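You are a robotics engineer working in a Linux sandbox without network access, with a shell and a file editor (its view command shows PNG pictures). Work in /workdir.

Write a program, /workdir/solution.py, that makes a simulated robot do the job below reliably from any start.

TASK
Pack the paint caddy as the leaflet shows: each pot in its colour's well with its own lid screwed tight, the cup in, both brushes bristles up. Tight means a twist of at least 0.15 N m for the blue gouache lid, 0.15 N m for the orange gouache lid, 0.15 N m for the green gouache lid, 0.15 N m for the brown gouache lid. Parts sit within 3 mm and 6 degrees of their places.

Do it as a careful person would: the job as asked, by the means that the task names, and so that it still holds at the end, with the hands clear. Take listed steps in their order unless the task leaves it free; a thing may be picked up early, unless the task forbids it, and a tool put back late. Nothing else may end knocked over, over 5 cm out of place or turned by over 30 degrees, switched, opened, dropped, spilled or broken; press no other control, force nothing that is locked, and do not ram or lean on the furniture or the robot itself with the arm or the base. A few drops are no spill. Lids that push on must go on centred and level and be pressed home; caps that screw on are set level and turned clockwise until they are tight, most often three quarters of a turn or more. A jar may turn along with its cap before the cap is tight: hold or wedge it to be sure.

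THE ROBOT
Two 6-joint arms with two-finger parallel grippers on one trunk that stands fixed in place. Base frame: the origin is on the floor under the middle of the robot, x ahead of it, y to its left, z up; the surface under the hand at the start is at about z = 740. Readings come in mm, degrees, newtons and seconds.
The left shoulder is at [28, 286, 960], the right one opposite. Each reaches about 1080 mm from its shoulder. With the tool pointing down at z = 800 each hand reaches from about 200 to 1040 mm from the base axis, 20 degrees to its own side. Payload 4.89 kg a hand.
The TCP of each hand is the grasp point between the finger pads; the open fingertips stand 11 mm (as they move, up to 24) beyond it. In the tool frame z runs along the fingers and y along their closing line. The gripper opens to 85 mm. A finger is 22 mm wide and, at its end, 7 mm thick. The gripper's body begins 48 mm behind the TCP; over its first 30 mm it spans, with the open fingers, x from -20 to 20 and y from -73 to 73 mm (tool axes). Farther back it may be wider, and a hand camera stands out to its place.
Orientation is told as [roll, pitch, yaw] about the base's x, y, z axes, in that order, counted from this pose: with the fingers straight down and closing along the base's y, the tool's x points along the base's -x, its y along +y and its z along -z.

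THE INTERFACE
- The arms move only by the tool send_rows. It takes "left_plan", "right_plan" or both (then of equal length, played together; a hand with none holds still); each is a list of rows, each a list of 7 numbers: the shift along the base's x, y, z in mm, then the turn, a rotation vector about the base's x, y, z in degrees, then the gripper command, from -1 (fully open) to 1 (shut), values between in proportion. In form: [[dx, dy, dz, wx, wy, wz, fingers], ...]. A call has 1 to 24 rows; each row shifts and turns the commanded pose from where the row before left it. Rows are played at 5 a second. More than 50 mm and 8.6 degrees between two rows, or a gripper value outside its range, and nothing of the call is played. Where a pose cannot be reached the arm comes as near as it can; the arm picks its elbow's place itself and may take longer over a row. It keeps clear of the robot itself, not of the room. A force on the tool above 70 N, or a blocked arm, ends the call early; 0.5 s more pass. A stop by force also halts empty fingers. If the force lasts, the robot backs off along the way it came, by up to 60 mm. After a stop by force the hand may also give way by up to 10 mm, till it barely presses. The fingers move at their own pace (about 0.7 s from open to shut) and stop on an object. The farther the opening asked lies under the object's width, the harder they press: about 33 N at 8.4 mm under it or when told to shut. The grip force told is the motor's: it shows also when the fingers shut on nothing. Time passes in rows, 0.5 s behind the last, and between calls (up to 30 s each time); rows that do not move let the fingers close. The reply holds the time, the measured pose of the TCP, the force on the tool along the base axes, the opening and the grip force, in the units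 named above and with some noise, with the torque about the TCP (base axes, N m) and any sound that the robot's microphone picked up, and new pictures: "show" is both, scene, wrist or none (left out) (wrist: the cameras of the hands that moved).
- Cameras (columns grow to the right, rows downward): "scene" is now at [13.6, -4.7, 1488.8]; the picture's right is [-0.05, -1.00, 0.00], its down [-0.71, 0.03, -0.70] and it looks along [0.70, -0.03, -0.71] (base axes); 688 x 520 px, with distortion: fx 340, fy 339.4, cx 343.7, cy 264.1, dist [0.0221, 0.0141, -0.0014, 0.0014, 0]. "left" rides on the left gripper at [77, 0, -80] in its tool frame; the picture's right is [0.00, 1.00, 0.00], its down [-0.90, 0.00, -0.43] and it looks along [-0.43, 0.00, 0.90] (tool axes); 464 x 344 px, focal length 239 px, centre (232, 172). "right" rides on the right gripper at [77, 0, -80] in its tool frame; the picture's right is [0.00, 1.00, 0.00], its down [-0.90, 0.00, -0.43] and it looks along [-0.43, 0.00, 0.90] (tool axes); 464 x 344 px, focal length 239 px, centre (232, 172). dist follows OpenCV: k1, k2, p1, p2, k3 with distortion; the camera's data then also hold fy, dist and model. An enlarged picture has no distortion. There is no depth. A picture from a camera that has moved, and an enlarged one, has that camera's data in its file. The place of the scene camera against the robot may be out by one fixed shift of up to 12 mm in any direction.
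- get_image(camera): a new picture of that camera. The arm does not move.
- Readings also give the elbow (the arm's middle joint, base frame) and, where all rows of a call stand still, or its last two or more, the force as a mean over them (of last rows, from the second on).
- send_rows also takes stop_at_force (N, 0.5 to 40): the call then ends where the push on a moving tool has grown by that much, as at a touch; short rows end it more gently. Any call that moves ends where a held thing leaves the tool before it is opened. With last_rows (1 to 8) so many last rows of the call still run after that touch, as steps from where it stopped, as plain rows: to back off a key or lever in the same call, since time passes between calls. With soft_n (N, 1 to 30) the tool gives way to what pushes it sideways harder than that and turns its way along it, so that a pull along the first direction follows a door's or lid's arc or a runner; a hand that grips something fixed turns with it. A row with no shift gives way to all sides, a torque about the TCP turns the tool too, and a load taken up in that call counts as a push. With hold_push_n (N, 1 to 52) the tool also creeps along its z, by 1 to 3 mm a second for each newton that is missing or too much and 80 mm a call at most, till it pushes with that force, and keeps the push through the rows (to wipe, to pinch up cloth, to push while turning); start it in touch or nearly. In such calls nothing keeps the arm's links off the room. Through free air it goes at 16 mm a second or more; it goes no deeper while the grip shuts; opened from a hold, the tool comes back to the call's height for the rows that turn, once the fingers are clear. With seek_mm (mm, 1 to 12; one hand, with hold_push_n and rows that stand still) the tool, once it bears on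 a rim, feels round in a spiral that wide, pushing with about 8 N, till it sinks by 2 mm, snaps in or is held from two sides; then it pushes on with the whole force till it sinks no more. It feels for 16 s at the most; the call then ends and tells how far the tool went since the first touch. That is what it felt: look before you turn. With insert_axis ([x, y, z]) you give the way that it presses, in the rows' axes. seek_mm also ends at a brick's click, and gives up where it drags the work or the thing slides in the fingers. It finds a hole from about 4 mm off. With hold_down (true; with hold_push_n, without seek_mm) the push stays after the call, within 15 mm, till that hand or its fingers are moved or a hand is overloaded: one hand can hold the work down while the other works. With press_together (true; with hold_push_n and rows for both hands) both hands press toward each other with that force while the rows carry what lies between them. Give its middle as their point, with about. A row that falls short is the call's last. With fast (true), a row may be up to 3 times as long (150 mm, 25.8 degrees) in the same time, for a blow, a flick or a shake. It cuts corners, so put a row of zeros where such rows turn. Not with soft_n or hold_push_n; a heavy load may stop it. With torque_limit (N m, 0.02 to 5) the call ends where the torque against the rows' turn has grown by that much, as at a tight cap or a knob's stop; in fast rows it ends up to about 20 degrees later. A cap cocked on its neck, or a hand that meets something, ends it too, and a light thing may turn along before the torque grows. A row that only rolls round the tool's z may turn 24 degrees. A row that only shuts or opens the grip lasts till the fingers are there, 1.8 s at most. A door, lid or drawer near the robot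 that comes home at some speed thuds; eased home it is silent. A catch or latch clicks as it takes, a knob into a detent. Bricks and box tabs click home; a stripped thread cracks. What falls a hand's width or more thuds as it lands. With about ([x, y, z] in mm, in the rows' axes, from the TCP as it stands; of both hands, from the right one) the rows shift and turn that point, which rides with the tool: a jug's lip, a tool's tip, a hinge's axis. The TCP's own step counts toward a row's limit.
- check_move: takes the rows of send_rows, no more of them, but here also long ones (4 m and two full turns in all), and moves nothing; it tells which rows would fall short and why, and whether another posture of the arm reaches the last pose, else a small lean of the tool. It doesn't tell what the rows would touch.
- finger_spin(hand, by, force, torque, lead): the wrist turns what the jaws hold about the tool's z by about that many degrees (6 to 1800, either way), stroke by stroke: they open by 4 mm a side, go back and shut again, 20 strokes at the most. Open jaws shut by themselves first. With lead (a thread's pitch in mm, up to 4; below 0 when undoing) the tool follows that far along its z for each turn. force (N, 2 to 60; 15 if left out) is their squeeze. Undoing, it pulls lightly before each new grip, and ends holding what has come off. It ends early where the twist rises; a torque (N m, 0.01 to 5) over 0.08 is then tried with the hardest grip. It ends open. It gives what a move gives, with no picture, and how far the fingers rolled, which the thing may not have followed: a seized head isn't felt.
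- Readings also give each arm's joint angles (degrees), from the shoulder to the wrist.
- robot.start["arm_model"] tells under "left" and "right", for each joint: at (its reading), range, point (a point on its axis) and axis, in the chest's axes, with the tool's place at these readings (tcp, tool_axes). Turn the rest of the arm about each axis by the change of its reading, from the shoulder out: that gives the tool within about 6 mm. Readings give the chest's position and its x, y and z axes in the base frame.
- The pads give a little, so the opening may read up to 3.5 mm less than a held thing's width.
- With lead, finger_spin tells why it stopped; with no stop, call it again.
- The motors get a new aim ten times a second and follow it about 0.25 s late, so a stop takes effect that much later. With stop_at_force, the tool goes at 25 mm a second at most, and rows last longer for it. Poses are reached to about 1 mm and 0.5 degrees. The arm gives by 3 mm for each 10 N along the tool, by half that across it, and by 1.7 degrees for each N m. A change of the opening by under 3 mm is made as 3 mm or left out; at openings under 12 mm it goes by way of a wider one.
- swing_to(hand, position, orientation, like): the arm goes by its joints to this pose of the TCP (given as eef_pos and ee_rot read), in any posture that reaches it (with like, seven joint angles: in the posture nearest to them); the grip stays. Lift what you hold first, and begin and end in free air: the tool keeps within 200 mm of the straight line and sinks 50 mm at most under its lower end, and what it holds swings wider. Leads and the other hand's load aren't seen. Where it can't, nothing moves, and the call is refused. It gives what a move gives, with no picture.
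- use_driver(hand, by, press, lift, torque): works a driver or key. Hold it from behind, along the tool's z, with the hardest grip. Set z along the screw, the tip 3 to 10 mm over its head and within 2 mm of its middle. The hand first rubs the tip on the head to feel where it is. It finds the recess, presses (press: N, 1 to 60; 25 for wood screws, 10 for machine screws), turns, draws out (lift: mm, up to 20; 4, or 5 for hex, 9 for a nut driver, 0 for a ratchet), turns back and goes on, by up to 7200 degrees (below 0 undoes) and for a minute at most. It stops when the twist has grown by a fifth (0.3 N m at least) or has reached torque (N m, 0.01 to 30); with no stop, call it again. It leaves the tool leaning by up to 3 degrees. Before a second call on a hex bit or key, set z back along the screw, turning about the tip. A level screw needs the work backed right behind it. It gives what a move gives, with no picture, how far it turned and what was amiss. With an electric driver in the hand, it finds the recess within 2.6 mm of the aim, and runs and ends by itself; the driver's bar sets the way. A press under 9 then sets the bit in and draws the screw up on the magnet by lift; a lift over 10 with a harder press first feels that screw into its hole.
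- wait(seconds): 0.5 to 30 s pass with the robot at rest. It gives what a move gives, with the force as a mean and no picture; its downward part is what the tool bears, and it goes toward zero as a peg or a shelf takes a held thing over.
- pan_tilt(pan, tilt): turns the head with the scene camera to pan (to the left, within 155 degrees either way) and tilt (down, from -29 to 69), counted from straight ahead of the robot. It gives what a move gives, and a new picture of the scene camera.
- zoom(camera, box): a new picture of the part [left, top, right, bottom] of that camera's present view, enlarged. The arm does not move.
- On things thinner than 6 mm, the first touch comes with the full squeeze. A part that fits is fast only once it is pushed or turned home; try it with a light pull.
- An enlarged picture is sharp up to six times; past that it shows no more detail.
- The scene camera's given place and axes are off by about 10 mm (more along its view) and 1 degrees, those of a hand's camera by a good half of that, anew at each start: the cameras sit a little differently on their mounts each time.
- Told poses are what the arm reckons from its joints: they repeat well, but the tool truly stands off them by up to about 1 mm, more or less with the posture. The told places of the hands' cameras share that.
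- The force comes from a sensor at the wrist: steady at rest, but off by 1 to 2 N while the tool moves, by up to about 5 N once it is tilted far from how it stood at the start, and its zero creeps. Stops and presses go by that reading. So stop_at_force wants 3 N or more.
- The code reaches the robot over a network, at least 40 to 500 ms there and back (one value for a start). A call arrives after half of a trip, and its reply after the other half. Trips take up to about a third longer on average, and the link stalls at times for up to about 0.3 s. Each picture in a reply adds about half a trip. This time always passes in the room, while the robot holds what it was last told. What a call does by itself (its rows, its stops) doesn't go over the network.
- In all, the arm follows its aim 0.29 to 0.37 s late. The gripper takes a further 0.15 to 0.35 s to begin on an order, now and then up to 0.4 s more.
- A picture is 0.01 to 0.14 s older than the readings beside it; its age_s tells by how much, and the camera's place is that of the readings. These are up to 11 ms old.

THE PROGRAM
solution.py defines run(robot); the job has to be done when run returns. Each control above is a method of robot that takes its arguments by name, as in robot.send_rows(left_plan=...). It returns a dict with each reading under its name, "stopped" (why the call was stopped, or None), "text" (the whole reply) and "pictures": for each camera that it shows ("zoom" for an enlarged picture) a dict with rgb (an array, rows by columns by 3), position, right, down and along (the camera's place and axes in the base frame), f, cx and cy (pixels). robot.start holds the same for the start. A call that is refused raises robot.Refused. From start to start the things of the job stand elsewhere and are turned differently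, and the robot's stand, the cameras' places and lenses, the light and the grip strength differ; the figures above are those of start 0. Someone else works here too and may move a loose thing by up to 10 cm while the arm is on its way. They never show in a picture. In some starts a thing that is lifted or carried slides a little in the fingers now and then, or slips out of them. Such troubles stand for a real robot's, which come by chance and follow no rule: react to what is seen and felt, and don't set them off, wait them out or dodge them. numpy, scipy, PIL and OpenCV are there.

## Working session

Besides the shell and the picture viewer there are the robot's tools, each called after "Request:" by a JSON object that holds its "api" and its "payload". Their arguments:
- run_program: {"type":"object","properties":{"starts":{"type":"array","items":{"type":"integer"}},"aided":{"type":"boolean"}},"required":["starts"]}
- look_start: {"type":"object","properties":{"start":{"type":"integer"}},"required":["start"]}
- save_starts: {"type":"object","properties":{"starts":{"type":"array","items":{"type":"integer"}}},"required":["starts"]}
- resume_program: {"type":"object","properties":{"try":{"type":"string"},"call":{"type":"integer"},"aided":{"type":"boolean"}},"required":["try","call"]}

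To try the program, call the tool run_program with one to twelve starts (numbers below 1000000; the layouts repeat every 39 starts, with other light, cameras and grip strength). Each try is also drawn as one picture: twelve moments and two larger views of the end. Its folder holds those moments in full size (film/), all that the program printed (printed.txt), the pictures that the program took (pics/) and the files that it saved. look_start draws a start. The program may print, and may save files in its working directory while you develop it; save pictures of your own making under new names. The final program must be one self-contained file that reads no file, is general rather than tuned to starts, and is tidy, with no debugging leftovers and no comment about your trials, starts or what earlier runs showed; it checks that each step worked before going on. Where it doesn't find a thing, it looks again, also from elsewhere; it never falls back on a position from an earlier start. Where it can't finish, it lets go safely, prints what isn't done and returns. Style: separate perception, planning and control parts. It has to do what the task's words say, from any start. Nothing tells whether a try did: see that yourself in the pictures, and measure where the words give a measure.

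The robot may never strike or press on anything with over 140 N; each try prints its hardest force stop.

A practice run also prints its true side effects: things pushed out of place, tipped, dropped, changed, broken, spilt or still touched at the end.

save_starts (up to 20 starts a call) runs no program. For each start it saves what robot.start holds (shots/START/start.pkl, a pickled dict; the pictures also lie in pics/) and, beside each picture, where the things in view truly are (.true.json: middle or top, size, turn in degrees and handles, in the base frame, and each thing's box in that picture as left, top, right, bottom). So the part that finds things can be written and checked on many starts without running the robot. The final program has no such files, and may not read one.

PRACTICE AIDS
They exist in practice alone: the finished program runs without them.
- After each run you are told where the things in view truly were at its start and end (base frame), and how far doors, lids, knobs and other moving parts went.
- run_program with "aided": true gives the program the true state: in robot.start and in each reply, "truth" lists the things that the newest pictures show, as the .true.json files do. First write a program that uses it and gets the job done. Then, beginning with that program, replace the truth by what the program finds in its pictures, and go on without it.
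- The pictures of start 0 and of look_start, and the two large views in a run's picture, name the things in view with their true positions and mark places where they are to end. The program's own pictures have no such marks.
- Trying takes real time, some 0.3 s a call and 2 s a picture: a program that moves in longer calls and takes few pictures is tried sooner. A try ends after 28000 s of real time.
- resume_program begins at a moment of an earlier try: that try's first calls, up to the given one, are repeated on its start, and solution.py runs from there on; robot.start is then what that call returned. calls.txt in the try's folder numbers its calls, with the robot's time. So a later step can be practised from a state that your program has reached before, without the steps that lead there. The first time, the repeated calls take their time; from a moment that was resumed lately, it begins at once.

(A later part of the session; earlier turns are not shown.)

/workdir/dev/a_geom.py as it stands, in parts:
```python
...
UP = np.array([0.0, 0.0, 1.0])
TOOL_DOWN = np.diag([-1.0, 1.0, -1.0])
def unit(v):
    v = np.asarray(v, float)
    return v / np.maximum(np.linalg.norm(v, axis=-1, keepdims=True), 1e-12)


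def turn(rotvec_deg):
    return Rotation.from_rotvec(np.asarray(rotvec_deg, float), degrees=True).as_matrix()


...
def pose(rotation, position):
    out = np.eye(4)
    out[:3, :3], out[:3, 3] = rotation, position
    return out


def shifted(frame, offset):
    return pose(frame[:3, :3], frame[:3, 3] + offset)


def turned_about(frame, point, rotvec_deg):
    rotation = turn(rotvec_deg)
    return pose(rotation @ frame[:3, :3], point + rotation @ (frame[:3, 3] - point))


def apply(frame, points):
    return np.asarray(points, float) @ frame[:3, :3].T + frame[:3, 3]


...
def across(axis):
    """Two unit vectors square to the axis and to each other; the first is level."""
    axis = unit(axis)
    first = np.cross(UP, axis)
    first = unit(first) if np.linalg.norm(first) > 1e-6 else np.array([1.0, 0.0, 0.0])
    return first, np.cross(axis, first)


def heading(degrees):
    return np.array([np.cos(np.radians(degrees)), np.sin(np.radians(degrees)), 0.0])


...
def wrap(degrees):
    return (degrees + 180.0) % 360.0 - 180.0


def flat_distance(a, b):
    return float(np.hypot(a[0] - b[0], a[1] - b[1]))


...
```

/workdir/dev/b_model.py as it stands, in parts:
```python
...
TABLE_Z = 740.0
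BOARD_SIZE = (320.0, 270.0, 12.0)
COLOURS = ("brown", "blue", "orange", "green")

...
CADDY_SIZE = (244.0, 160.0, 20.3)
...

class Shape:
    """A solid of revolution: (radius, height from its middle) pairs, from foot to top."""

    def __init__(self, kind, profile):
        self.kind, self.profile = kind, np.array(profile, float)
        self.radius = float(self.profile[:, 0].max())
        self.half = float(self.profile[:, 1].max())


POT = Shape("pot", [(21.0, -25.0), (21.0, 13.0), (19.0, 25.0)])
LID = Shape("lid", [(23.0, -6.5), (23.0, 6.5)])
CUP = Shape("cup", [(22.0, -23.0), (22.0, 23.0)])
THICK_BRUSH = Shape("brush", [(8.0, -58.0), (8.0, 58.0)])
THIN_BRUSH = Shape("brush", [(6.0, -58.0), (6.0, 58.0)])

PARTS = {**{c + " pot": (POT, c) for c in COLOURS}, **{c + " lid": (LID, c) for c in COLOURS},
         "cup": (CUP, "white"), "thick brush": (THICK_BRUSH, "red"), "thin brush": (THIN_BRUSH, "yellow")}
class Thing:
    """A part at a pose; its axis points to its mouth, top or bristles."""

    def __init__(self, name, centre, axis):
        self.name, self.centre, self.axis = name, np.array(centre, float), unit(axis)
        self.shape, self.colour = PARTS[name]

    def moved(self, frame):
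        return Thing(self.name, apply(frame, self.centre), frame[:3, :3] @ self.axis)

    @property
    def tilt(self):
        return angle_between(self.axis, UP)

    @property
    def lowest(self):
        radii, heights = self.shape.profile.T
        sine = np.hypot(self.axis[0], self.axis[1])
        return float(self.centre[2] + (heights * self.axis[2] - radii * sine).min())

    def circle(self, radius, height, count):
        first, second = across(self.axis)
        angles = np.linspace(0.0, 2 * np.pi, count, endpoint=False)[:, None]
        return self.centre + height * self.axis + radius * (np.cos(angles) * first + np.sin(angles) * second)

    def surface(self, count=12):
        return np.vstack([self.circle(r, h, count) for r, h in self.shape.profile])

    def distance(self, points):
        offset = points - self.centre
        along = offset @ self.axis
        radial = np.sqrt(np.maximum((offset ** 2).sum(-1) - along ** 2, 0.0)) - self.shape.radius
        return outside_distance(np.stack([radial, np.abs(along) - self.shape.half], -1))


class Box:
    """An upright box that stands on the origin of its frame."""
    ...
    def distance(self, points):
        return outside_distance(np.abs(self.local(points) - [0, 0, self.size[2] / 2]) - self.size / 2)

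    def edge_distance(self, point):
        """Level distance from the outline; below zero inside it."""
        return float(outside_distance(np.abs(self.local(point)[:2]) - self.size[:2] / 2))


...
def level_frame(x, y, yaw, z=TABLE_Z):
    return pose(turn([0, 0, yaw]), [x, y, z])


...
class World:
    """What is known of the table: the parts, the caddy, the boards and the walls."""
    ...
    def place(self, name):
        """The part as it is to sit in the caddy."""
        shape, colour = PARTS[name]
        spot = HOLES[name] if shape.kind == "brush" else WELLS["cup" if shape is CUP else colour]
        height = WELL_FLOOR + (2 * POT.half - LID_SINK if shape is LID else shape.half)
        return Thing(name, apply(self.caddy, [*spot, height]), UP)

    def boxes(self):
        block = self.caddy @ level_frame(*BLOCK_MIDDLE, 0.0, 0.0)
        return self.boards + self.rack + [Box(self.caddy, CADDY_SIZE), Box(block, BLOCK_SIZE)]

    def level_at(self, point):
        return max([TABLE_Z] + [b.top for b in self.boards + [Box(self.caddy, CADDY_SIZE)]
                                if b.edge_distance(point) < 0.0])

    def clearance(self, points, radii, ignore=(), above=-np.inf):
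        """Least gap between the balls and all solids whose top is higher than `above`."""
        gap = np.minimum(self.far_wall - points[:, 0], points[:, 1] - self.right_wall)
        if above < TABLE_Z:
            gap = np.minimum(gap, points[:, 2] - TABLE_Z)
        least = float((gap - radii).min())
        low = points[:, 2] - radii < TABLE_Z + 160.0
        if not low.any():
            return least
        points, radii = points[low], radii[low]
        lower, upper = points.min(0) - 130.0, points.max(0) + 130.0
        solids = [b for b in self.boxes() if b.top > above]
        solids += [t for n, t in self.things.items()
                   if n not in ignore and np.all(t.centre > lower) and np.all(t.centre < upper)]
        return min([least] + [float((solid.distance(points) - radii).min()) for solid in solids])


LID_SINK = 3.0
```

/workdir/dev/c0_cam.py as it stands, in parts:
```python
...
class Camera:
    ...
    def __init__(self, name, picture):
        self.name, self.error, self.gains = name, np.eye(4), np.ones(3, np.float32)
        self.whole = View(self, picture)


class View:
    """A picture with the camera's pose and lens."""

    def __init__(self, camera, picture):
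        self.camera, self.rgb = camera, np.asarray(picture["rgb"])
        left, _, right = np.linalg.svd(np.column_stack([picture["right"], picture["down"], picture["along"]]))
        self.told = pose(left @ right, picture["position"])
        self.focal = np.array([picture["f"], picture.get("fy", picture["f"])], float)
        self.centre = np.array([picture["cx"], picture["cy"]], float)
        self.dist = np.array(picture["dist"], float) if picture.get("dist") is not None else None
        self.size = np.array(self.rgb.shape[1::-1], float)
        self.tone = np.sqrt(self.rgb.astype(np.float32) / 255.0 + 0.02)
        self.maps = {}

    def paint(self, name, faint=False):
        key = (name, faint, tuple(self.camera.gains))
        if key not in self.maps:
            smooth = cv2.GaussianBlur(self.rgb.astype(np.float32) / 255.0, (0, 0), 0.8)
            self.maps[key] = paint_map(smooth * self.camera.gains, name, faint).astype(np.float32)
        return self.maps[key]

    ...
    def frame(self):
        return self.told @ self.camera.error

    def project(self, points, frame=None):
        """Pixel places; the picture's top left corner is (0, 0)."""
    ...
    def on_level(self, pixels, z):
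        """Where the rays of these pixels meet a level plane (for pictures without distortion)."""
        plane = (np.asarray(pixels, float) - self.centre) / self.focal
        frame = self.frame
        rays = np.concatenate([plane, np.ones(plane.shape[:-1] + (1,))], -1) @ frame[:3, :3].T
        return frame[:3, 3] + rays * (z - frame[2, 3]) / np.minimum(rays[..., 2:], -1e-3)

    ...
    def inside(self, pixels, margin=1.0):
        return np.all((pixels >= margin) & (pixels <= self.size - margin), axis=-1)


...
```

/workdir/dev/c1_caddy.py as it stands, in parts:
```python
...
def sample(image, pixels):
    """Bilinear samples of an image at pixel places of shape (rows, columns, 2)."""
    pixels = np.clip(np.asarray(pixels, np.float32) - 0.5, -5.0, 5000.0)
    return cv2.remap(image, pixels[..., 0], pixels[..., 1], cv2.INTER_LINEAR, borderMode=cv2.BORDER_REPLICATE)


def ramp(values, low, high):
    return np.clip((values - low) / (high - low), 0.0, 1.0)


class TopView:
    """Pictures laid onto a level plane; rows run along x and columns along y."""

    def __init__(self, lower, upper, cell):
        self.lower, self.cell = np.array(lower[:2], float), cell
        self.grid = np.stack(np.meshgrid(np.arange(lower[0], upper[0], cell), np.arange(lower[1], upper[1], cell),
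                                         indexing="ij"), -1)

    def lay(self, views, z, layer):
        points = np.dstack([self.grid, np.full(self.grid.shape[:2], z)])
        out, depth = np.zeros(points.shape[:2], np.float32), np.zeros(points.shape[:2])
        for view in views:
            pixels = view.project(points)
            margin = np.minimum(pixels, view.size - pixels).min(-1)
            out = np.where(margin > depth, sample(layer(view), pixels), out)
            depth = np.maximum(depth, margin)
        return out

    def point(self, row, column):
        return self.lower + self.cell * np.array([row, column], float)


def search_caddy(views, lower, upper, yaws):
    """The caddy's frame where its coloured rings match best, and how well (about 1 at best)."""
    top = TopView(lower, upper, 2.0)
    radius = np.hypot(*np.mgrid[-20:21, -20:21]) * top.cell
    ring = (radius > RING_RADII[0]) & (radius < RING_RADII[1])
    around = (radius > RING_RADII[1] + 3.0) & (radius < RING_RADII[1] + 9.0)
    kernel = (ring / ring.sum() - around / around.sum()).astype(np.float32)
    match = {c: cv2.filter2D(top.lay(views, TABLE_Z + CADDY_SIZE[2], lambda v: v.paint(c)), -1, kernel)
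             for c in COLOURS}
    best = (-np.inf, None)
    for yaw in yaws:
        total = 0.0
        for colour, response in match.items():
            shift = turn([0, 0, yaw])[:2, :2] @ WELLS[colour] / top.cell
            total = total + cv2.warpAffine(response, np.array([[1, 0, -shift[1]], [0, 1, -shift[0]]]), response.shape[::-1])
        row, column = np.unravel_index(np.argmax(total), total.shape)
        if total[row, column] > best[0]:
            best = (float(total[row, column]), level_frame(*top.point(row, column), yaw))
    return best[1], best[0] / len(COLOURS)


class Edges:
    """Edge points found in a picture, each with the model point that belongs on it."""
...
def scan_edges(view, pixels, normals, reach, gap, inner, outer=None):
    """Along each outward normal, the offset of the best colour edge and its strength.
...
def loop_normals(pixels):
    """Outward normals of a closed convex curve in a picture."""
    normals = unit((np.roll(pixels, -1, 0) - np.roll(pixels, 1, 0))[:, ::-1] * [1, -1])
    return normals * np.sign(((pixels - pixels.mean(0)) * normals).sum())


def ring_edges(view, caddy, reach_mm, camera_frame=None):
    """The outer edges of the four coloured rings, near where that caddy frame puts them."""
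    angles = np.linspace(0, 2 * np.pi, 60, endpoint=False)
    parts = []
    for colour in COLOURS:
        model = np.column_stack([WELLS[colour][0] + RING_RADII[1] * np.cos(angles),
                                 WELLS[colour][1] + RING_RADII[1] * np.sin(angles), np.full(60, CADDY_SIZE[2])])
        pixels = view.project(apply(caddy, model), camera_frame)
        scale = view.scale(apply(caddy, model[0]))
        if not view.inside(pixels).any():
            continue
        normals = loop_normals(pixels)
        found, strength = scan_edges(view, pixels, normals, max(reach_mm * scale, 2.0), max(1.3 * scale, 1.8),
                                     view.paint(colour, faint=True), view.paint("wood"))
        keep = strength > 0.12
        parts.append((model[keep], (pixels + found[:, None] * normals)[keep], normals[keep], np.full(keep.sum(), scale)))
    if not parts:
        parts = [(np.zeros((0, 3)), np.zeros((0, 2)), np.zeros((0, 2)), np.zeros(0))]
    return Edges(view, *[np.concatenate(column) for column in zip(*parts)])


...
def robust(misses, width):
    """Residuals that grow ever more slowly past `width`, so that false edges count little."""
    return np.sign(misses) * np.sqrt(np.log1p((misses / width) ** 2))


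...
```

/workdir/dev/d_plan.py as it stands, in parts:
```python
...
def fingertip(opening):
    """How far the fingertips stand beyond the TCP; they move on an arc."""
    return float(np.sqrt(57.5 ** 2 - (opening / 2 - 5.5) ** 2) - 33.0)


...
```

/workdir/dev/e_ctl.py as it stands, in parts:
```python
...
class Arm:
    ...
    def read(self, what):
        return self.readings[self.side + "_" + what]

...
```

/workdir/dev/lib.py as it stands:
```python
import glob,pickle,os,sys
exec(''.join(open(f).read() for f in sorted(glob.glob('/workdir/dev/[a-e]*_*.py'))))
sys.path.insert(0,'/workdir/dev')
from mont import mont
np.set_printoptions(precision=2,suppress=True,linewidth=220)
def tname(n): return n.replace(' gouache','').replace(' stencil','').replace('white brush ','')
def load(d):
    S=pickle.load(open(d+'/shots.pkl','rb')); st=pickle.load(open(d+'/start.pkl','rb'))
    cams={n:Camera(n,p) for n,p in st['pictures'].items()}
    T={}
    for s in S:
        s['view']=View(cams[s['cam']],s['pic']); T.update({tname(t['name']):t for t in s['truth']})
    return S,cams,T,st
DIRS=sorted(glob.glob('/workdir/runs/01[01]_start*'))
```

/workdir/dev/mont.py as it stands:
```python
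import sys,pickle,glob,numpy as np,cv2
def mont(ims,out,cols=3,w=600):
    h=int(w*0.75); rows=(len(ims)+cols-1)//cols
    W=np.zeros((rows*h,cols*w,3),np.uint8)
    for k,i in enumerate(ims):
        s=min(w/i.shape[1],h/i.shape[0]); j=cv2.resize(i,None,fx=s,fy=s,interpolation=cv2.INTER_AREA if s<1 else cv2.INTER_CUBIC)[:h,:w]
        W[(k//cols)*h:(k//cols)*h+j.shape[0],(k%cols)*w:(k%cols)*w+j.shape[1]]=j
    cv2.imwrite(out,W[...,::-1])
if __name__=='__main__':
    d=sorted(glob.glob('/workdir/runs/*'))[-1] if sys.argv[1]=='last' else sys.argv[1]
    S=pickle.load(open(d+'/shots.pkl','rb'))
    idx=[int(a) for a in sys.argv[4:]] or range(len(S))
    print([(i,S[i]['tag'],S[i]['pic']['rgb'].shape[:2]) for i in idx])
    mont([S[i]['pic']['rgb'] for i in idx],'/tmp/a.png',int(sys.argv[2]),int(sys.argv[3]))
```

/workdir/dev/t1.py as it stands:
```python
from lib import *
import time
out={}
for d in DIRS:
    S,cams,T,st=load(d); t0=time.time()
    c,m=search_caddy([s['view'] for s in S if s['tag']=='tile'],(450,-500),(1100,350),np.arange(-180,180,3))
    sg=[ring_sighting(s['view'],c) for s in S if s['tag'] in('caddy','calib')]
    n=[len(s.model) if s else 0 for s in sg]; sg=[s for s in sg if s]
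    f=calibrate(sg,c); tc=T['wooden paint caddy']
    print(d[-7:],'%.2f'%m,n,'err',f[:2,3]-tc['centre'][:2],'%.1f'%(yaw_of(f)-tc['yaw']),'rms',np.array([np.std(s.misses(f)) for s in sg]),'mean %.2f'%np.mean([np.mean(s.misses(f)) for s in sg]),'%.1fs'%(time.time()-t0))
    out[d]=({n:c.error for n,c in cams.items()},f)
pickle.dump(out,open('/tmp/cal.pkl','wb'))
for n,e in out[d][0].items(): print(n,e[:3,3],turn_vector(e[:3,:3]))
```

View /tmp/a.png

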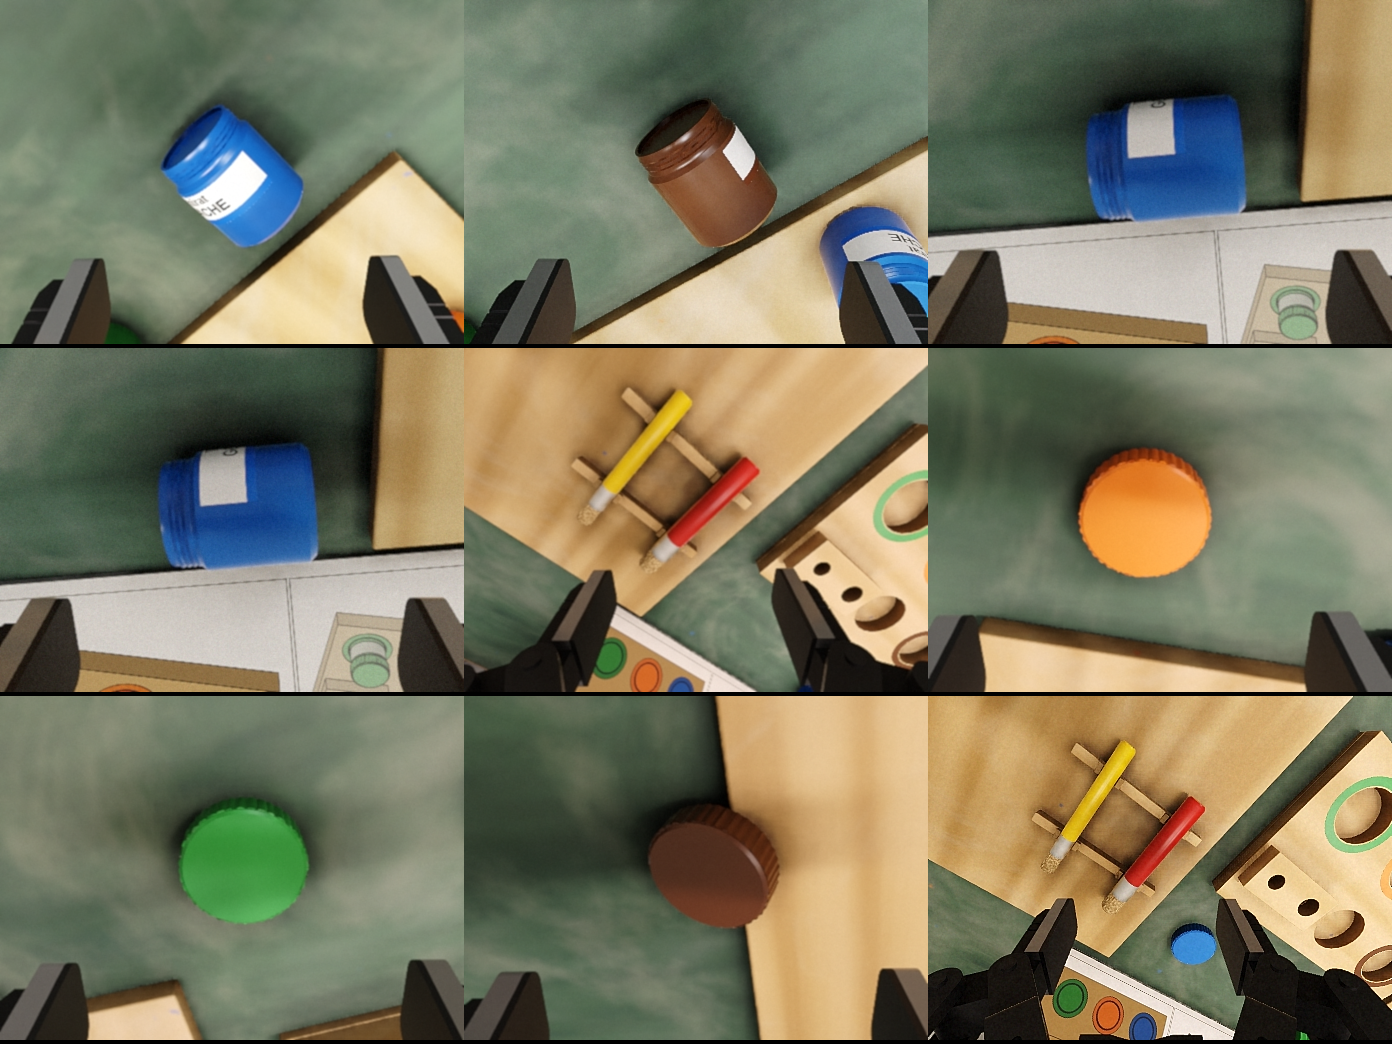

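```bash
cd /workdir/dev; python3 - <<'E'
s=open('b_model.py').read()
a=s.index('class Shape:'); b=s.index('PARTS = ')
s=s[:a]+'''class Shape:
    """A solid of revolution; the profile of its painted part is (radius, height from its middle) pairs."""

    def __init__(self, kind, radius, half, profile):
        self.kind, self.radius, self.half, self.profile = kind, radius, half, np.array(profile, float)


POT = Shape("pot", 21.0, 25.0, [(19.8, -25.0), (21.0, -23.0), (21.0, 13.0), (19.6, 23.5), (18.8, 25.0)])
LID = Shape("lid", 23.0, 6.5, [(22.7, -6.5), (22.7, 5.3), (21.6, 6.5)])
CUP = Shape("cup", 22.0, 23.0, [(20.6, -23.0), (22.0, -21.5), (22.0, 23.0)])
THICK_BRUSH = Shape("brush", 8.0, 58.0, [(6.8, -58.0), (8.0, -56.5), (8.0, 26.0)])
THIN_BRUSH = Shape("brush", 6.0, 58.0, [(5.0, -58.0), (6.0, -56.5), (6.0, 26.0)])
LID_SINK = 3.0

'''+s[b:]
s=s.replace('\n\nLID_SINK = 3.0\n\n\n','XX') if False else s
s=s[:s.rindex('\n\nLID_SINK = 3.0')]
a=s.index('    @property\n    def lowest'); b=s.index('    def circle')
s=s[:a]+'''    @property
    def lowest(self):
        sine = np.hypot(self.axis[0], self.axis[1])
        return float(self.centre[2] - self.shape.half * abs(self.axis[2]) - self.shape.radius * sine)

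    def resting_on(self, level):
        return Thing(self.name, self.centre + (level - self.lowest) * UP, self.axis)

'''+s[b:]
s=s.replace('''        return np.vstack([self.circle(r, h, count) for r, h in self.shape.profile])''','''        heights = np.linspace(-self.shape.half, self.shape.half, int(self.shape.half / 12) + 2)
        return np.vstack([self.circle(self.shape.radius, h, count) for h in heights])''')
s=s.replace('BOARD_SIZE = (320.0, 270.0, 12.0)','BOARD_SIZE = (320.0, 270.0, 12.0)\nRAIL_SIZE, RAIL_OFFSET = (8.0, 60.0, 10.0), 28.0')
open('b_model.py','w').write(s)

s=open('c0_cam.py').read()
s=s.replace('''        self.name, self.error, self.gains = name, np.eye(4), np.ones(3, np.float32)
        self.whole = View(self, picture)''','''        self.name, self.error, self.gains = name, np.eye(4), np.ones(3, np.float32)
        self.whole = View(self, picture)
        self.balance([self.whole])

    def balance(self, views):
        """Takes the colour cast out, by the colour of the table's top."""
        pixels = np.vstack([cv2.blur(v.rgb, (5, 5)).reshape(-1, 3) for v in views]).astype(np.float32) / 255.0
        table = pixels[paint_map(pixels[None] * self.gains, "table")[0] > 0.9]
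        if len(table) > 2000:
            self.gains = (TABLE_COLOUR / np.median(table / table[:, 1:2], axis=0)).astype(np.float32)''')
s=s.replace('''    def __init__(self, camera, picture):
        self.camera, self.rgb = camera, np.asarray(picture["rgb"])''','''    def __init__(self, camera, picture, hand=None):
        self.camera, self.rgb, self.hand = camera, np.asarray(picture["rgb"]), hand''')
s=s.replace('''    def paint(self, name, faint=False):
        key = (name, faint, tuple(self.camera.gains))''','''    def paint(self, name):
        key = (name, tuple(self.camera.gains))''').replace('name, faint).astype','name).astype')
open('c0_cam.py','w').write(s)
s=open('c1_caddy.py').read()
s=s.replace('lambda v: v.paint(c))','lambda v: v.paint(c + " ring"))').replace('view.paint(colour, faint=True), view.paint("wood"))','view.paint(colour + " ring"), view.paint("wood"))')
a=s.index('def ramp'); b=s.index('class TopView'); s=s[:a]+s[b:]
open('c1_caddy.py','w').write(s)
E
cat > c0b_paint.py <<'E'


def ramp(values, low, high):
    return np.clip((values - low) / (high - low), 0.0, 1.0)


TABLE_COLOUR = np.array([0.865, 1.0, 0.82])


def paint_map(rgb, name):
    """How much each pixel (white-balanced, 0 to 1) looks like that paint or material, from 0 to 1."""
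    hue, saturation, value = cv2.split(cv2.cvtColor(rgb, cv2.COLOR_RGB2HSV))
    chroma = saturation * value
    hues = lambda low, high, soft: ramp(np.abs(wrap(hue - (low + high) / 2)), (high - low) / 2 + soft, (high - low) / 2)
    rules = {
        "blue": lambda: hues(198, 235, 10) * ramp(saturation, 0.15, 0.3),
        "green": lambda: hues(92, 140, 15) * ramp(saturation, 0.33, 0.43),
        "orange": lambda: hues(14, 41, 4) * ramp(chroma, 0.44, 0.52) * ramp(saturation, 0.52, 0.62),
        "brown": lambda: hues(12, 26, 4) * ramp(saturation, 0.2, 0.35) * ramp(chroma, 0.52, 0.44),
        "red": lambda: hues(-8, 9, 4) * ramp(saturation, 0.2, 0.35),
        "yellow": lambda: hues(46, 64, 3) * ramp(saturation, 0.42, 0.55),
        "white": lambda: np.maximum(ramp(saturation, 0.13, 0.08),
                                    hues(0, 52, 12) * ramp(saturation, 0.34 - 0.12 * value, 0.26 - 0.12 * value)),
        "blue ring": lambda: rules["blue"](),
        "green ring": lambda: hues(88, 140, 15) * ramp(saturation, 0.22, 0.32),
        "orange ring": lambda: hues(24, 44, 5) * ramp(chroma, 0.38, 0.5),
        "brown ring": lambda: hues(12, 31, 5) * ramp(saturation, 0.3, 0.42) * ramp(value, 0.8, 0.68),
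        "wood": lambda: hues(32, 58, 8) * ramp(saturation, 0.08, 0.16) * ramp(saturation, 0.68, 0.56),
        "table": lambda: hues(62, 160, 10) * ramp(saturation, 0.07, 0.11) * ramp(saturation, 0.42, 0.34)
        * ramp(value, 0.1, 0.2),
    }
    return rules[name]()
E
cat > c2_parts.py <<'E'


# ======================================================================================
# Perception: the parts
# ======================================================================================

class Contour:
    """The lines that a picture shows of a thing: its outline, and the rim of the end that faces the camera."""

    def __init__(self, view, thing, count):
        points = np.vstack([thing.circle(r, h, 48) for r, h in thing.shape.profile])
        pixels = view.project(points)
        hull = cv2.convexHull(pixels.astype(np.float32), returnPoints=False)[:, 0]
        loop = np.append(hull, hull[0])
        run = np.concatenate([[0.0], np.cumsum(np.linalg.norm(np.diff(pixels[loop], axis=0), axis=1))])
        ticks = np.linspace(0.0, run[-1], count, endpoint=False)
        self.model = np.column_stack([np.interp(ticks, run, column) for column in points[loop].T])
        self.normals = loop_normals(view.project(self.model))
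        self.outer = np.ones(count, bool)
        radius, height = thing.shape.profile[-1]
        to_camera = unit(view.frame[:3, 3] - thing.centre - height * thing.axis)
        if thing.shape.kind in ("cup", "lid") and to_camera @ thing.axis > 0.15:
            rim = thing.circle(radius, height, count * 3 // 4)
            near = unit(rim - rim.mean(0)) @ unit(to_camera - (to_camera @ thing.axis) * thing.axis) > 0.35
            self.model = np.vstack([self.model, rim[near]])
            self.normals = np.vstack([self.normals, loop_normals(view.project(rim))[near]])
            self.outer = np.concatenate([self.outer, np.zeros(near.sum(), bool)])
        self.pixels, self.scale = view.project(self.model), view.scale(thing.centre)


def in_sight(view, points, world, ignore=()):
    """Which of the points lie in the picture with no finger and no known thing before them."""
    pixels = view.project(points)
    seen = view.inside(pixels, 3.0)
    rays = unit(view.frame[:3, 3] - points)
    probes = points[:, None] + rays[:, None] * np.arange(3.0, 110.0, 5.0)[:, None]
    solids = [t for n, t in world.things.items() if n not in ignore and flat_distance(t.centre, points[0]) < 200.0]
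    for solid in solids + (world.boxes() if world.caddy is not None else []):
        seen &= solid.distance(probes).min(1) > -0.5
    if view.hand is not None:
        for hull in view.hand.screens(view, ignore):
            seen &= np.array([cv2.pointPolygonTest(hull, (float(u), float(v)), False) < 0 for u, v in pixels])
    return seen


class HandState:
    """A hand as it stood when its camera took a picture."""

    def __init__(self, tool, opening, load):
        self.tool, self.opening, self.load = tool, opening, load

    def screens(self, view, ignore):
        """Outlines, in the picture, of the fingers and of what they hold."""
        face, tip = self.opening / 2, fingertip(self.opening)
        finger = np.array([(x, y, z) for x in (-12.5, 12.5) for y, z in
                           ((face - 1.2, tip + 1.5), (face + 9, tip + 1.5), (face + 24, tip - 32), (face - 1.2, tip - 60),
                            (face + 40, tip - 60))])
        bodies = [finger, finger * [1, -1, 1]]
        if self.load and self.load.name not in ignore:
            bodies.append(self.load.surface(16))
        return [cv2.convexHull(view.project(apply(self.tool, body)).astype(np.float32)) for body in bodies]


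def slide(view, thing, reach, pace=1.5):
    """Moves the thing over its level to where its contour fits the picture best; gives the fit and the thing."""
    lines = Contour(view, thing, 40)
    steps = np.arange(-reach, reach + 0.1, pace) * lines.scale
    shifts = np.stack(np.meshgrid(steps, steps), -1).reshape(-1, 2)
    at = lambda image, mm: sample(image, (lines.pixels + mm * lines.scale * lines.normals)[:, None] + shifts)
    paint = view.paint(thing.colour)
    contrast = np.linalg.norm(at(view.tone, pace) - at(view.tone, -pace), axis=-1)
    painted = at(paint, -2.5) * (1.0 - at(paint, 2.5) * lines.outer[:, None])
    floor = 0.5 if thing.shape is CUP else 0.15
    fit = (contrast / (contrast + 0.06) * (floor + (1.0 - floor) * painted)).mean(0)
    best = int(np.argmax(fit))
    centre = view.on_level(view.project(thing.centre) + shifts[best], thing.centre[2])
    return float(fit[best]), Thing(thing.name, centre, thing.axis)


def part_edges(view, thing, reach_mm, world):
    """The edges found near the thing's contour, their strengths, and how many contour points are in sight."""
    lines = Contour(view, thing, 96)
    seen = in_sight(view, lines.model, world, ignore=(thing.name,))
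    reach, gap = max(reach_mm * lines.scale, 2.0), max(1.2 * lines.scale, 1.8)
    found, strength = scan_edges(view, lines.pixels, lines.normals, reach, gap, None)
    if thing.shape is not CUP:
        by_paint = scan_edges(view, lines.pixels, lines.normals, reach, gap, view.paint(thing.colour))
        use = lines.outer & (by_paint[1] > 0.15)
        found = np.where(use, by_paint[0], found)
        strength = np.where(use, by_paint[1], np.where(lines.outer, 0.3, 1.0) * strength)
    keep = seen & (strength > 0.1)
    pixels = lines.pixels + found[:, None] * lines.normals
    return Edges(view, lines.model[keep], pixels[keep], lines.normals[keep], lines.scale), strength[keep], int(seen.sum())


def refine(view, thing, prior, world, reaches=(3.0, 1.8, 1.2)):
    """Fits the thing's pose to the picture's edges. prior(thing) gives residuals of what else is known of it.

    Gives the share of its contour that the picture bears out, and the thing."""
    for reach in reaches:
        edges, strength, count = part_edges(view, thing, reach, world)
        if len(strength) < 12:
            return 0.0, thing
        sides = np.array(across(thing.axis))
        change = lambda v, t=thing: shifted(turned_about(np.eye(4), t.centre, v[3:] @ sides), v[:3])
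        weights = np.sqrt(strength)
        values = least_squares(lambda v: np.concatenate([weights * robust(edges.misses(change(v)), reach / 4),
                                                         prior(thing.moved(change(v))), v / [12, 12, 12, 20, 20]]),
                               np.full(5, 1e-3), method="lm", max_nfev=150, xtol=1e-3, ftol=1e-4).x
        misses, thing = edges.misses(change(values)), thing.moved(change(values))
    slack = max(0.7, 1.0 / edges.scale)
    return float((strength * np.exp(-(misses / slack) ** 2)).sum() / max(count, 40)), thing


def at_rest(guess):
    """The prior of a thing that rests like the guess: on the same level, and standing or lying if that does."""
    standing, lying = abs(guess.axis[2]) > 0.995, abs(guess.axis[2]) < 0.05
    stiffness = np.array([standing, standing, lying]) * 600.0
    height = guess.centre[2]
    if standing or lying:
        return lambda t: np.append(t.axis * stiffness, (t.centre[2] - height) / 0.2)
    return lambda t: np.array([(t.lowest - guess.lowest) / 0.3])


def in_fingers(guess, tool):
    """The prior of a thing that is held: midway between the pads, and square to their closing line."""
    return lambda t: np.concatenate([[(t.centre - tool[:3, 3]) @ tool[:3, 1] / 0.5, t.axis @ tool[:3, 1] / 0.01],
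                                     (t.centre - guess.centre) / 4.0, (t.axis - guess.axis) / 0.1])


def guesses(view, name, pixel, world):
    """Ways in which the part may rest so that it shows at that pixel."""
    shape = PARTS[name][0]
    axes = [] if shape.kind == "brush" else [UP]
    if shape is not LID:
        axes += [heading(a) for a in np.arange(0, 360, 7.5 if shape.kind == "brush" else 20)]
    leaning = [turn(24.0 * heading(a)) @ UP for a in range(0, 360, 45)] if shape.kind != "brush" else []
    painted = shape.profile[[0, -1], 1].mean()

    def resting(axis, level):
        height = Thing(name, [0, 0, 0], axis).resting_on(level).centre[2]
        return Thing(name, view.on_level(pixel, height) - painted * axis * [1, 1, 0], axis)

    found = []
    for box in [None] + world.supports(shape):
        for axis in axes:
            thing = resting(axis, TABLE_Z if box is None else box.top)
            if box.edge_distance(thing.centre) < 14.0 if box else world.level_at(thing.centre, 2.0) == TABLE_Z:
                found.append(thing)
    for axis in leaning:
        thing = resting(axis, TABLE_Z)
        if any(-12.0 < box.edge_distance(thing.centre) < 34.0 for box in world.supports(shape)):
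            found.append(thing)
    return found


def ferrule_lead(view, brush):
    """How much more the picture shows of a metal ferrule at the brush's head than past its foot."""
    low, high = brush.shape.profile[[0, -1], 1]
    steps = np.arange(3.0, 14.0)[:, None]
    ends = np.array([brush.centre + (high + steps) * brush.axis, brush.centre + (low - steps) * brush.axis])
    head, foot = sample(view.paint("white"), view.project(ends)).mean(1)
    return float(head - foot)


def flipped(thing):
    """The thing end for end, with its painted part in the same place."""
    return Thing(thing.name, thing.centre + thing.shape.profile[[0, -1], 1].sum() * thing.axis, -thing.axis)


def best_fit(view, options, world, reach=12.0):
    """The best of these guesses at one part once each is fitted, with its score."""
    rough = sorted((slide(view, thing, reach, 2.0) for thing in options), key=lambda pair: -pair[0])
    chosen = [thing for _, thing in rough[:4]] + [thing for _, thing in rough[4:] if thing.tilt < 1.0]
    results = []
    for thing in chosen:
        thing = slide(view, thing, 4.5)[1]
        score, fitted = refine(view, thing, at_rest(thing), world)
        if thing.shape.kind == "brush" and ferrule_lead(view, fitted) < 0.0:
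            fitted = flipped(fitted)
        standing = thing.tilt < 1.0
        if standing or fitted.tilt > 8.0:
            results.append((score + 0.06 * standing, fitted))
    return max(results, key=lambda pair: pair[0], default=(0.0, None))


def paint_spots(view, colour, world):
    """Pixels at the middles of patches of that paint that lie over the bench."""
    scale = view.scale(view.on_level(view.size / 2, TABLE_Z + 20.0))
    shrink = min(1.0, 0.5 / scale)
    paint = cv2.resize(view.paint(colour), None, fx=shrink, fy=shrink, interpolation=cv2.INTER_AREA)
    thin = colour in ("red", "yellow")
    smooth = cv2.GaussianBlur(paint, (0, 0), (18.0 if thin else 11.0) * scale * shrink, borderType=cv2.BORDER_CONSTANT)
    peaks = (smooth == ndimage.maximum_filter(smooth, int(24 * scale * shrink))) & (smooth > (0.1 if thin else 0.25))
    pixels = (np.argwhere(peaks)[:, ::-1] + 0.5) / shrink
    return [p for p in pixels if world.on_bench(view.on_level(p, TABLE_Z + 25.0))]


def candidates(view, name, world):
    """Every place in the picture where the part may be, as (score, thing)."""
    results = [best_fit(view, guesses(view, name, pixel, world), world)
               for pixel in paint_spots(view, PARTS[name][1], world)]
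    return [(score, thing) for score, thing in results if thing is not None]
E
python3 - <<'E'
s=open('/workdir/dev/b_model.py').read()
a=s.index('    def level_at'); b=s.index('    def clearance')
s=s[:a]+'''    def supports(self, shape):
        """What a part of that shape may rest on, besides the table."""
        racks = [Box(b.frame, b.size + [0, 0, RAIL_SIZE[2]]) for b in self.boards if shape.kind == "brush"]
        return self.boards + racks + [Box(self.caddy, CADDY_SIZE)]

    def level_at(self, point, inset=0.0):
        return max([TABLE_Z] + [b.top for b in self.supports(POT) if b.edge_distance(point) < -inset])

    def on_bench(self, point):
        return self.front_edge < point[0] < self.far_wall and self.right_wall < point[1] < 650.0

'''+s[b:]
open('/workdir/dev/b_model.py','w').write(s)
E
cat >> lib.py <<'E'
def true_world(T,f):
    W=World(); W.caddy=f
    W.boards=[Box(level_frame(*T[n]['centre'][:2],T[n]['yaw']+90),BOARD_SIZE) for n in T if 'board' in n]
    W.far_wall=T['paint caddy leaflet']['centre'][0]-100; W.right_wall=T['thick brush']['centre'][1]-440; W.front_edge=T['thick brush']['centre'][0]-430
    return W
def prep(d):
    cal=pickle.load(open('/tmp/cal.pkl','rb'))
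    S,cams,T,st=load(d); f=cal[d][1]
    for n,c in cams.items():
        c.error=cal[d][0][n]; c.balance([s['view'] for s in S if s['cam']==n and s['tag'] in('tile','calib')])
    for s in S:
        if s['cam']!='scene':
            r=s['state']; R=Rotation.from_euler('xyz',r[s['cam']+'_ee_rot'],degrees=True).as_matrix()@TOOL_DOWN
            s['view'].hand=HandState(pose(R,r[s['cam']+'_eef_pos']),r[s['cam']+'_width'],None)
    return S,cams,T,true_world(T,f)
def draw(v,things,k=1,W=None):
    im=cv2.resize(v.rgb,None,fx=k,fy=k,interpolation=cv2.INTER_CUBIC)
    for t in things:
        c=Contour(v,t,60); ok=in_sight(v,c.model,W,(t.name,)) if W else np.ones(len(c.model),bool)
        for p,o in zip(c.pixels,ok): cv2.circle(im,(int(p[0]*k),int(p[1]*k)),1,(255,0,255) if o else (0,255,255),-1)
    return im
E
python3 t1.py | cut -c1-130; cat > t10.py <<'E'
from lib import *
import time
out=[]
for d in DIRS:
    S,cams,T,W=prep(d); t0=time.time()
    for s in S:
        n=s['tag']
        if n not in PARTS or s['cam']=='scene': continue
        v=s['view']; c=sorted(candidates(v,n,W),key=lambda p:-p[0])
        if not c: print(d[-7:],n,'NONE'); continue
        sc,t=c[0]; e=t.centre-T[n]['centre']; out.append((d,n,sc,t,e,T[n]['tilt']))
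        if np.abs(e).max()>1.5 or abs(t.tilt-T[n]['tilt'])>3 or sc<0.5: print(d[-7:],n,'%.2f'%sc,e,'%.0f/%d'%(t.tilt,T[n]['tilt']),[round(x[0],2) for x in c[1:3]])
print(time.time()-t0)
for k in ('pot','lid','cup','brush'):
    o=[x for x in out if k in x[1]]; print(k,len(o),np.percentile([x[2] for x in o],[0,10,50,90]),np.median([x[4] for x in o],0),np.percentile(np.abs([x[4] for x in o]),90,axis=0))
pickle.dump(out,open('/tmp/fits.pkl','wb'))
E
python3 t10.py
```

```text
start11 0.49 [240, 239, 240, 233, 240, 222, 240] err [ 0.41 -0.06] 0.3 rms [0.19 0.18 0.29 0.39 0.29 0.29 0.17] mean 0.02 0.9s
_start2 0.89 [240, 239, 235, 199, 240, 233, 206] err [-0.12  0.06] 0.1 rms [0.12 0.83 0.58 0.26 0.15 0.24 0.22] mean 0.08 0.7s
start14 0.79 [240, 240, 240, 230, 240, 225, 240] err [-0.36  0.02] -0.4 rms [0.09 0.49 0.36 0.28 0.5  0.54 0.23] mean -0.02 0.7s
start15 0.87 [240, 240, 240, 194, 240, 211, 239] err [-0.03 -0.29] -0.4 rms [0.14 0.33 0.34 0.28 0.13 0.28 0.17] mean -0.01 0.7s
start19 0.64 [240, 237, 240, 234, 240, 221, 240] err [-0.24 -0.54] -0.3 rms [0.12 0.66 0.45 0.22 0.31 0.33 0.2 ] mean -0.02 0.7s
start28 0.68 [240, 237, 221, 239, 240, 240, 222] err [-0.17  0.89] 0.2 rms [0.17 0.38 0.38 0.17 0.51 0.5  0.21] mean 0.08 0.7s
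start29 0.83 [240, 240, 232, 213, 233, 240, 221] err [ 0.06 -0.25] 0.4 rms [0.12 0.77 0.71 0.19 0.33 0.36 0.25] mean 0.11 0.8s
_start3 0.83 [240, 240, 239, 233, 240, 219, 201] err [ 0.36 -0.88] -0.0 rms [0.11 0.38 0.27 0.16 0.34 0.29 0.15] mean -0.05 0.7s
start32 0.88 [240, 240, 240, 240, 240, 224, 240] err [0.46 0.21] -0.1 rms [0.11 0.59 0.44 0.29 0.38 0.39 0.2 ] mean -0.05 0.7s
start36 0.84 [240, 240, 240, 233, 230, 240, 222] err [0.12 0.38] -0.3 rms [0.16 0.33 0.16 0.42 0.26 0.26 0.26] mean 0.09 0.7s
start37 0.82 [230, 240, 240, 225, 228, 240, 213] err [ 0.37 -0.04] 0.2 rms [0.13 0.61 0.5  0.3  0.54 0.62 0.28] mean 0.10 0.7s
_start5 0.92 [240, 240, 240, 236, 240, 240, 237] err [-0.06  0.81] -0.4 rms [0.08 0.53 0.54 0.19 0.33 0.35 0.2 ] mean 0.03 0.7s
start50 0.67 [240, 240, 240, 227, 240, 220, 231] err [ 0.29 -0.59] 0.1 rms [0.12 0.34 0.2  0.24 0.47 0.29 0.34] mean -0.05 0.8s
_start8 0.86 [240, 240, 240, 240, 240, 236, 239] err [0.26 0.48] 0.0 rms [0.09 0.58 0.32 0.4  0.48 0.4  0.23] mean -0.00 0.7s
scene [-6.21  4.79 18.09] [0.42 0.89 0.84]
right [ 5.39  1.18 -7.62] [0.25 0.5  0.23]
left [ 2.13 -3.76 -2.78] [ 0.61 -0.19  0.35]
start11 orange pot 0.38 [ 0.12  1.05 -0.16] 0/0 []
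start11 green pot 0.49 [-1.28  0.91 -0.28] 0/0 []
start11 thick brush 0.70 [ 0.61  3.72 -9.93] 90/90 []
_start2 green pot 0.64 [ 2.49 -5.52  7.38] 33/0 []
_start2 thick brush 0.75 [  3.26  -2.32 -10.12] 90/90 []
start14 blue pot 0.45 [ 0.39 -0.3  -0.3 ] 0/0 []
start14 brown pot 0.40 [ 0.43 -1.28 -0.32] 90/90 []
start14 thick brush 0.78 [ 2.97 -2.1  -9.99] 90/90 []
start15 green pot 0.46 [-0.95  0.13 -0.19] 0/0 []
start15 thick brush 0.70 [  3.58   0.02 -10.11] 90/90 []
start15 green lid 0.53 [-1.64  0.07  0.39] 18/17 []
start19 blue pot 0.50 [-1.15 -0.79 -0.28] 0/0 []
start19 orange pot 0.36 [-0.34  0.59 -0.31] 0/0 []
start19 brown pot 0.59 [ 4.39 -2.2   6.9 ] 29/0 []
start28 green pot 0.42 [-0.83  0.06 -0.25] 0/0 []
start28 brown pot 0.42 [-84.17  24.29  16.32] 90/0 [0.41]
start28 thick brush 0.63 [  3.35  -0.27 -10.09] 90/90 []
start28 blue lid 0.67 [-0.87  0.78  0.84] 28/25 []
start28 orange lid 0.67 [ 1.1   0.83 -0.92] 18/22 []
start29 orange pot 0.48 [-0.33  0.39 -0.34] 0/0 []
start29 brown pot 0.44 [-1.88  1.03 -0.15] 0/0 []
_start3 thick brush 0.72 [  2.1    0.48 -10.01] 90/90 []
start32 orange pot 0.56 [ 5.48 -0.44  7.02] 31/0 []
start32 thick brush 0.75 [  1.3    2.83 -10.  ] 90/90 []
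start32 orange lid 0.68 [ 1.13  0.35 -1.08] 24/27 []
start36 orange pot 0.44 [ 0.69  0.41 -0.12] 0/0 []
start36 green pot 0.56 [ 1.85 -3.96  6.62] 27/0 []
start36 thick brush 0.65 [  2.22   1.36 -10.  ] 90/90 []
start36 orange lid 0.65 [-0.65 -0.25  2.49] 0/27 []
start37 orange pot 0.61 [ 4.22 -1.25  6.42] 25/0 []
start37 green pot 0.37 [-0.38  1.3  -0.34] 0/0 []
start37 brown pot 0.39 [-0.59 -1.07 -0.22] 0/0 []
start37 thick brush 0.59 [  3.78  -1.54 -10.03] 90/90 []
start37 orange lid 0.67 [-0.42  0.07  1.36] 24/20 []
_start5 orange pot 0.29 [14.43  0.87  0.02] 90/90 []
_start5 brown pot 0.71 [3.07 0.22 6.32] 27/0 []
_start5 thick brush 0.70 [ 1.46  2.66 -9.89] 90/90 []
start50 green pot 0.42 [-1.35  1.46 -0.27] 0/0 []
_start8 thick brush 0.68 [ 2.04 -0.58 -9.97] 90/90 []
0.747645378112793
pot 56 [0.29 0.41 0.56 0.7 ] [ 0.15  0.08 -0.22] [2.78 1.29 6.37]
lid 55 [0.53 0.62 0.69 0.79] [0.15 0.07 0.48] [0.84 0.68 0.84]
cup 14 [0.81 0.82 0.87 0.9 ] [0.1  0.19 0.17] [0.8  0.69 0.57]
brush 14 [0.59 0.63 0.7  0.75] [ 2.07 -0.3  -9.99] [ 3.51  2.78 10.11]
```

```bash
cd /workdir/dev; cat > t11.py <<'E'
from lib import *
F={(x[0],x[1]):x for x in pickle.load(open('/tmp/fits.pkl','rb'))}
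L=[]
for key,n in [('start2','green pot'),('start19','brown pot'),('start37','orange pot'),('start14','brown pot'),('start29','blue pot'),('start5','orange pot'),('start28','brown pot'),('start36','orange lid'),('start14','thick brush')]:
    d=[d for d in DIRS if d.endswith(key)][0]; S,cams,T,W=prep(d)
    s=[s for s in S if s['tag']==n and s['cam']!='scene'][0]; v=s['view']
    t=Thing(n,T[n]['centre'],UP if T[n]['tilt']<45 else [1,0,0]) if T[n]['tilt']==0 or 'brush' in n else F[d,n][3]
    im=draw(v,[t],2,W); p=(v.project(t.centre)*2).astype(int); im=np.pad(im,((200,200),(240,240),(0,0)))
    L.append(im[p[1]+26:p[1]+374,p[0]+8:p[0]+472])
mont(L,'/tmp/a.png',3,464)
E
python3 t11.py
```

```text
(no output)
```

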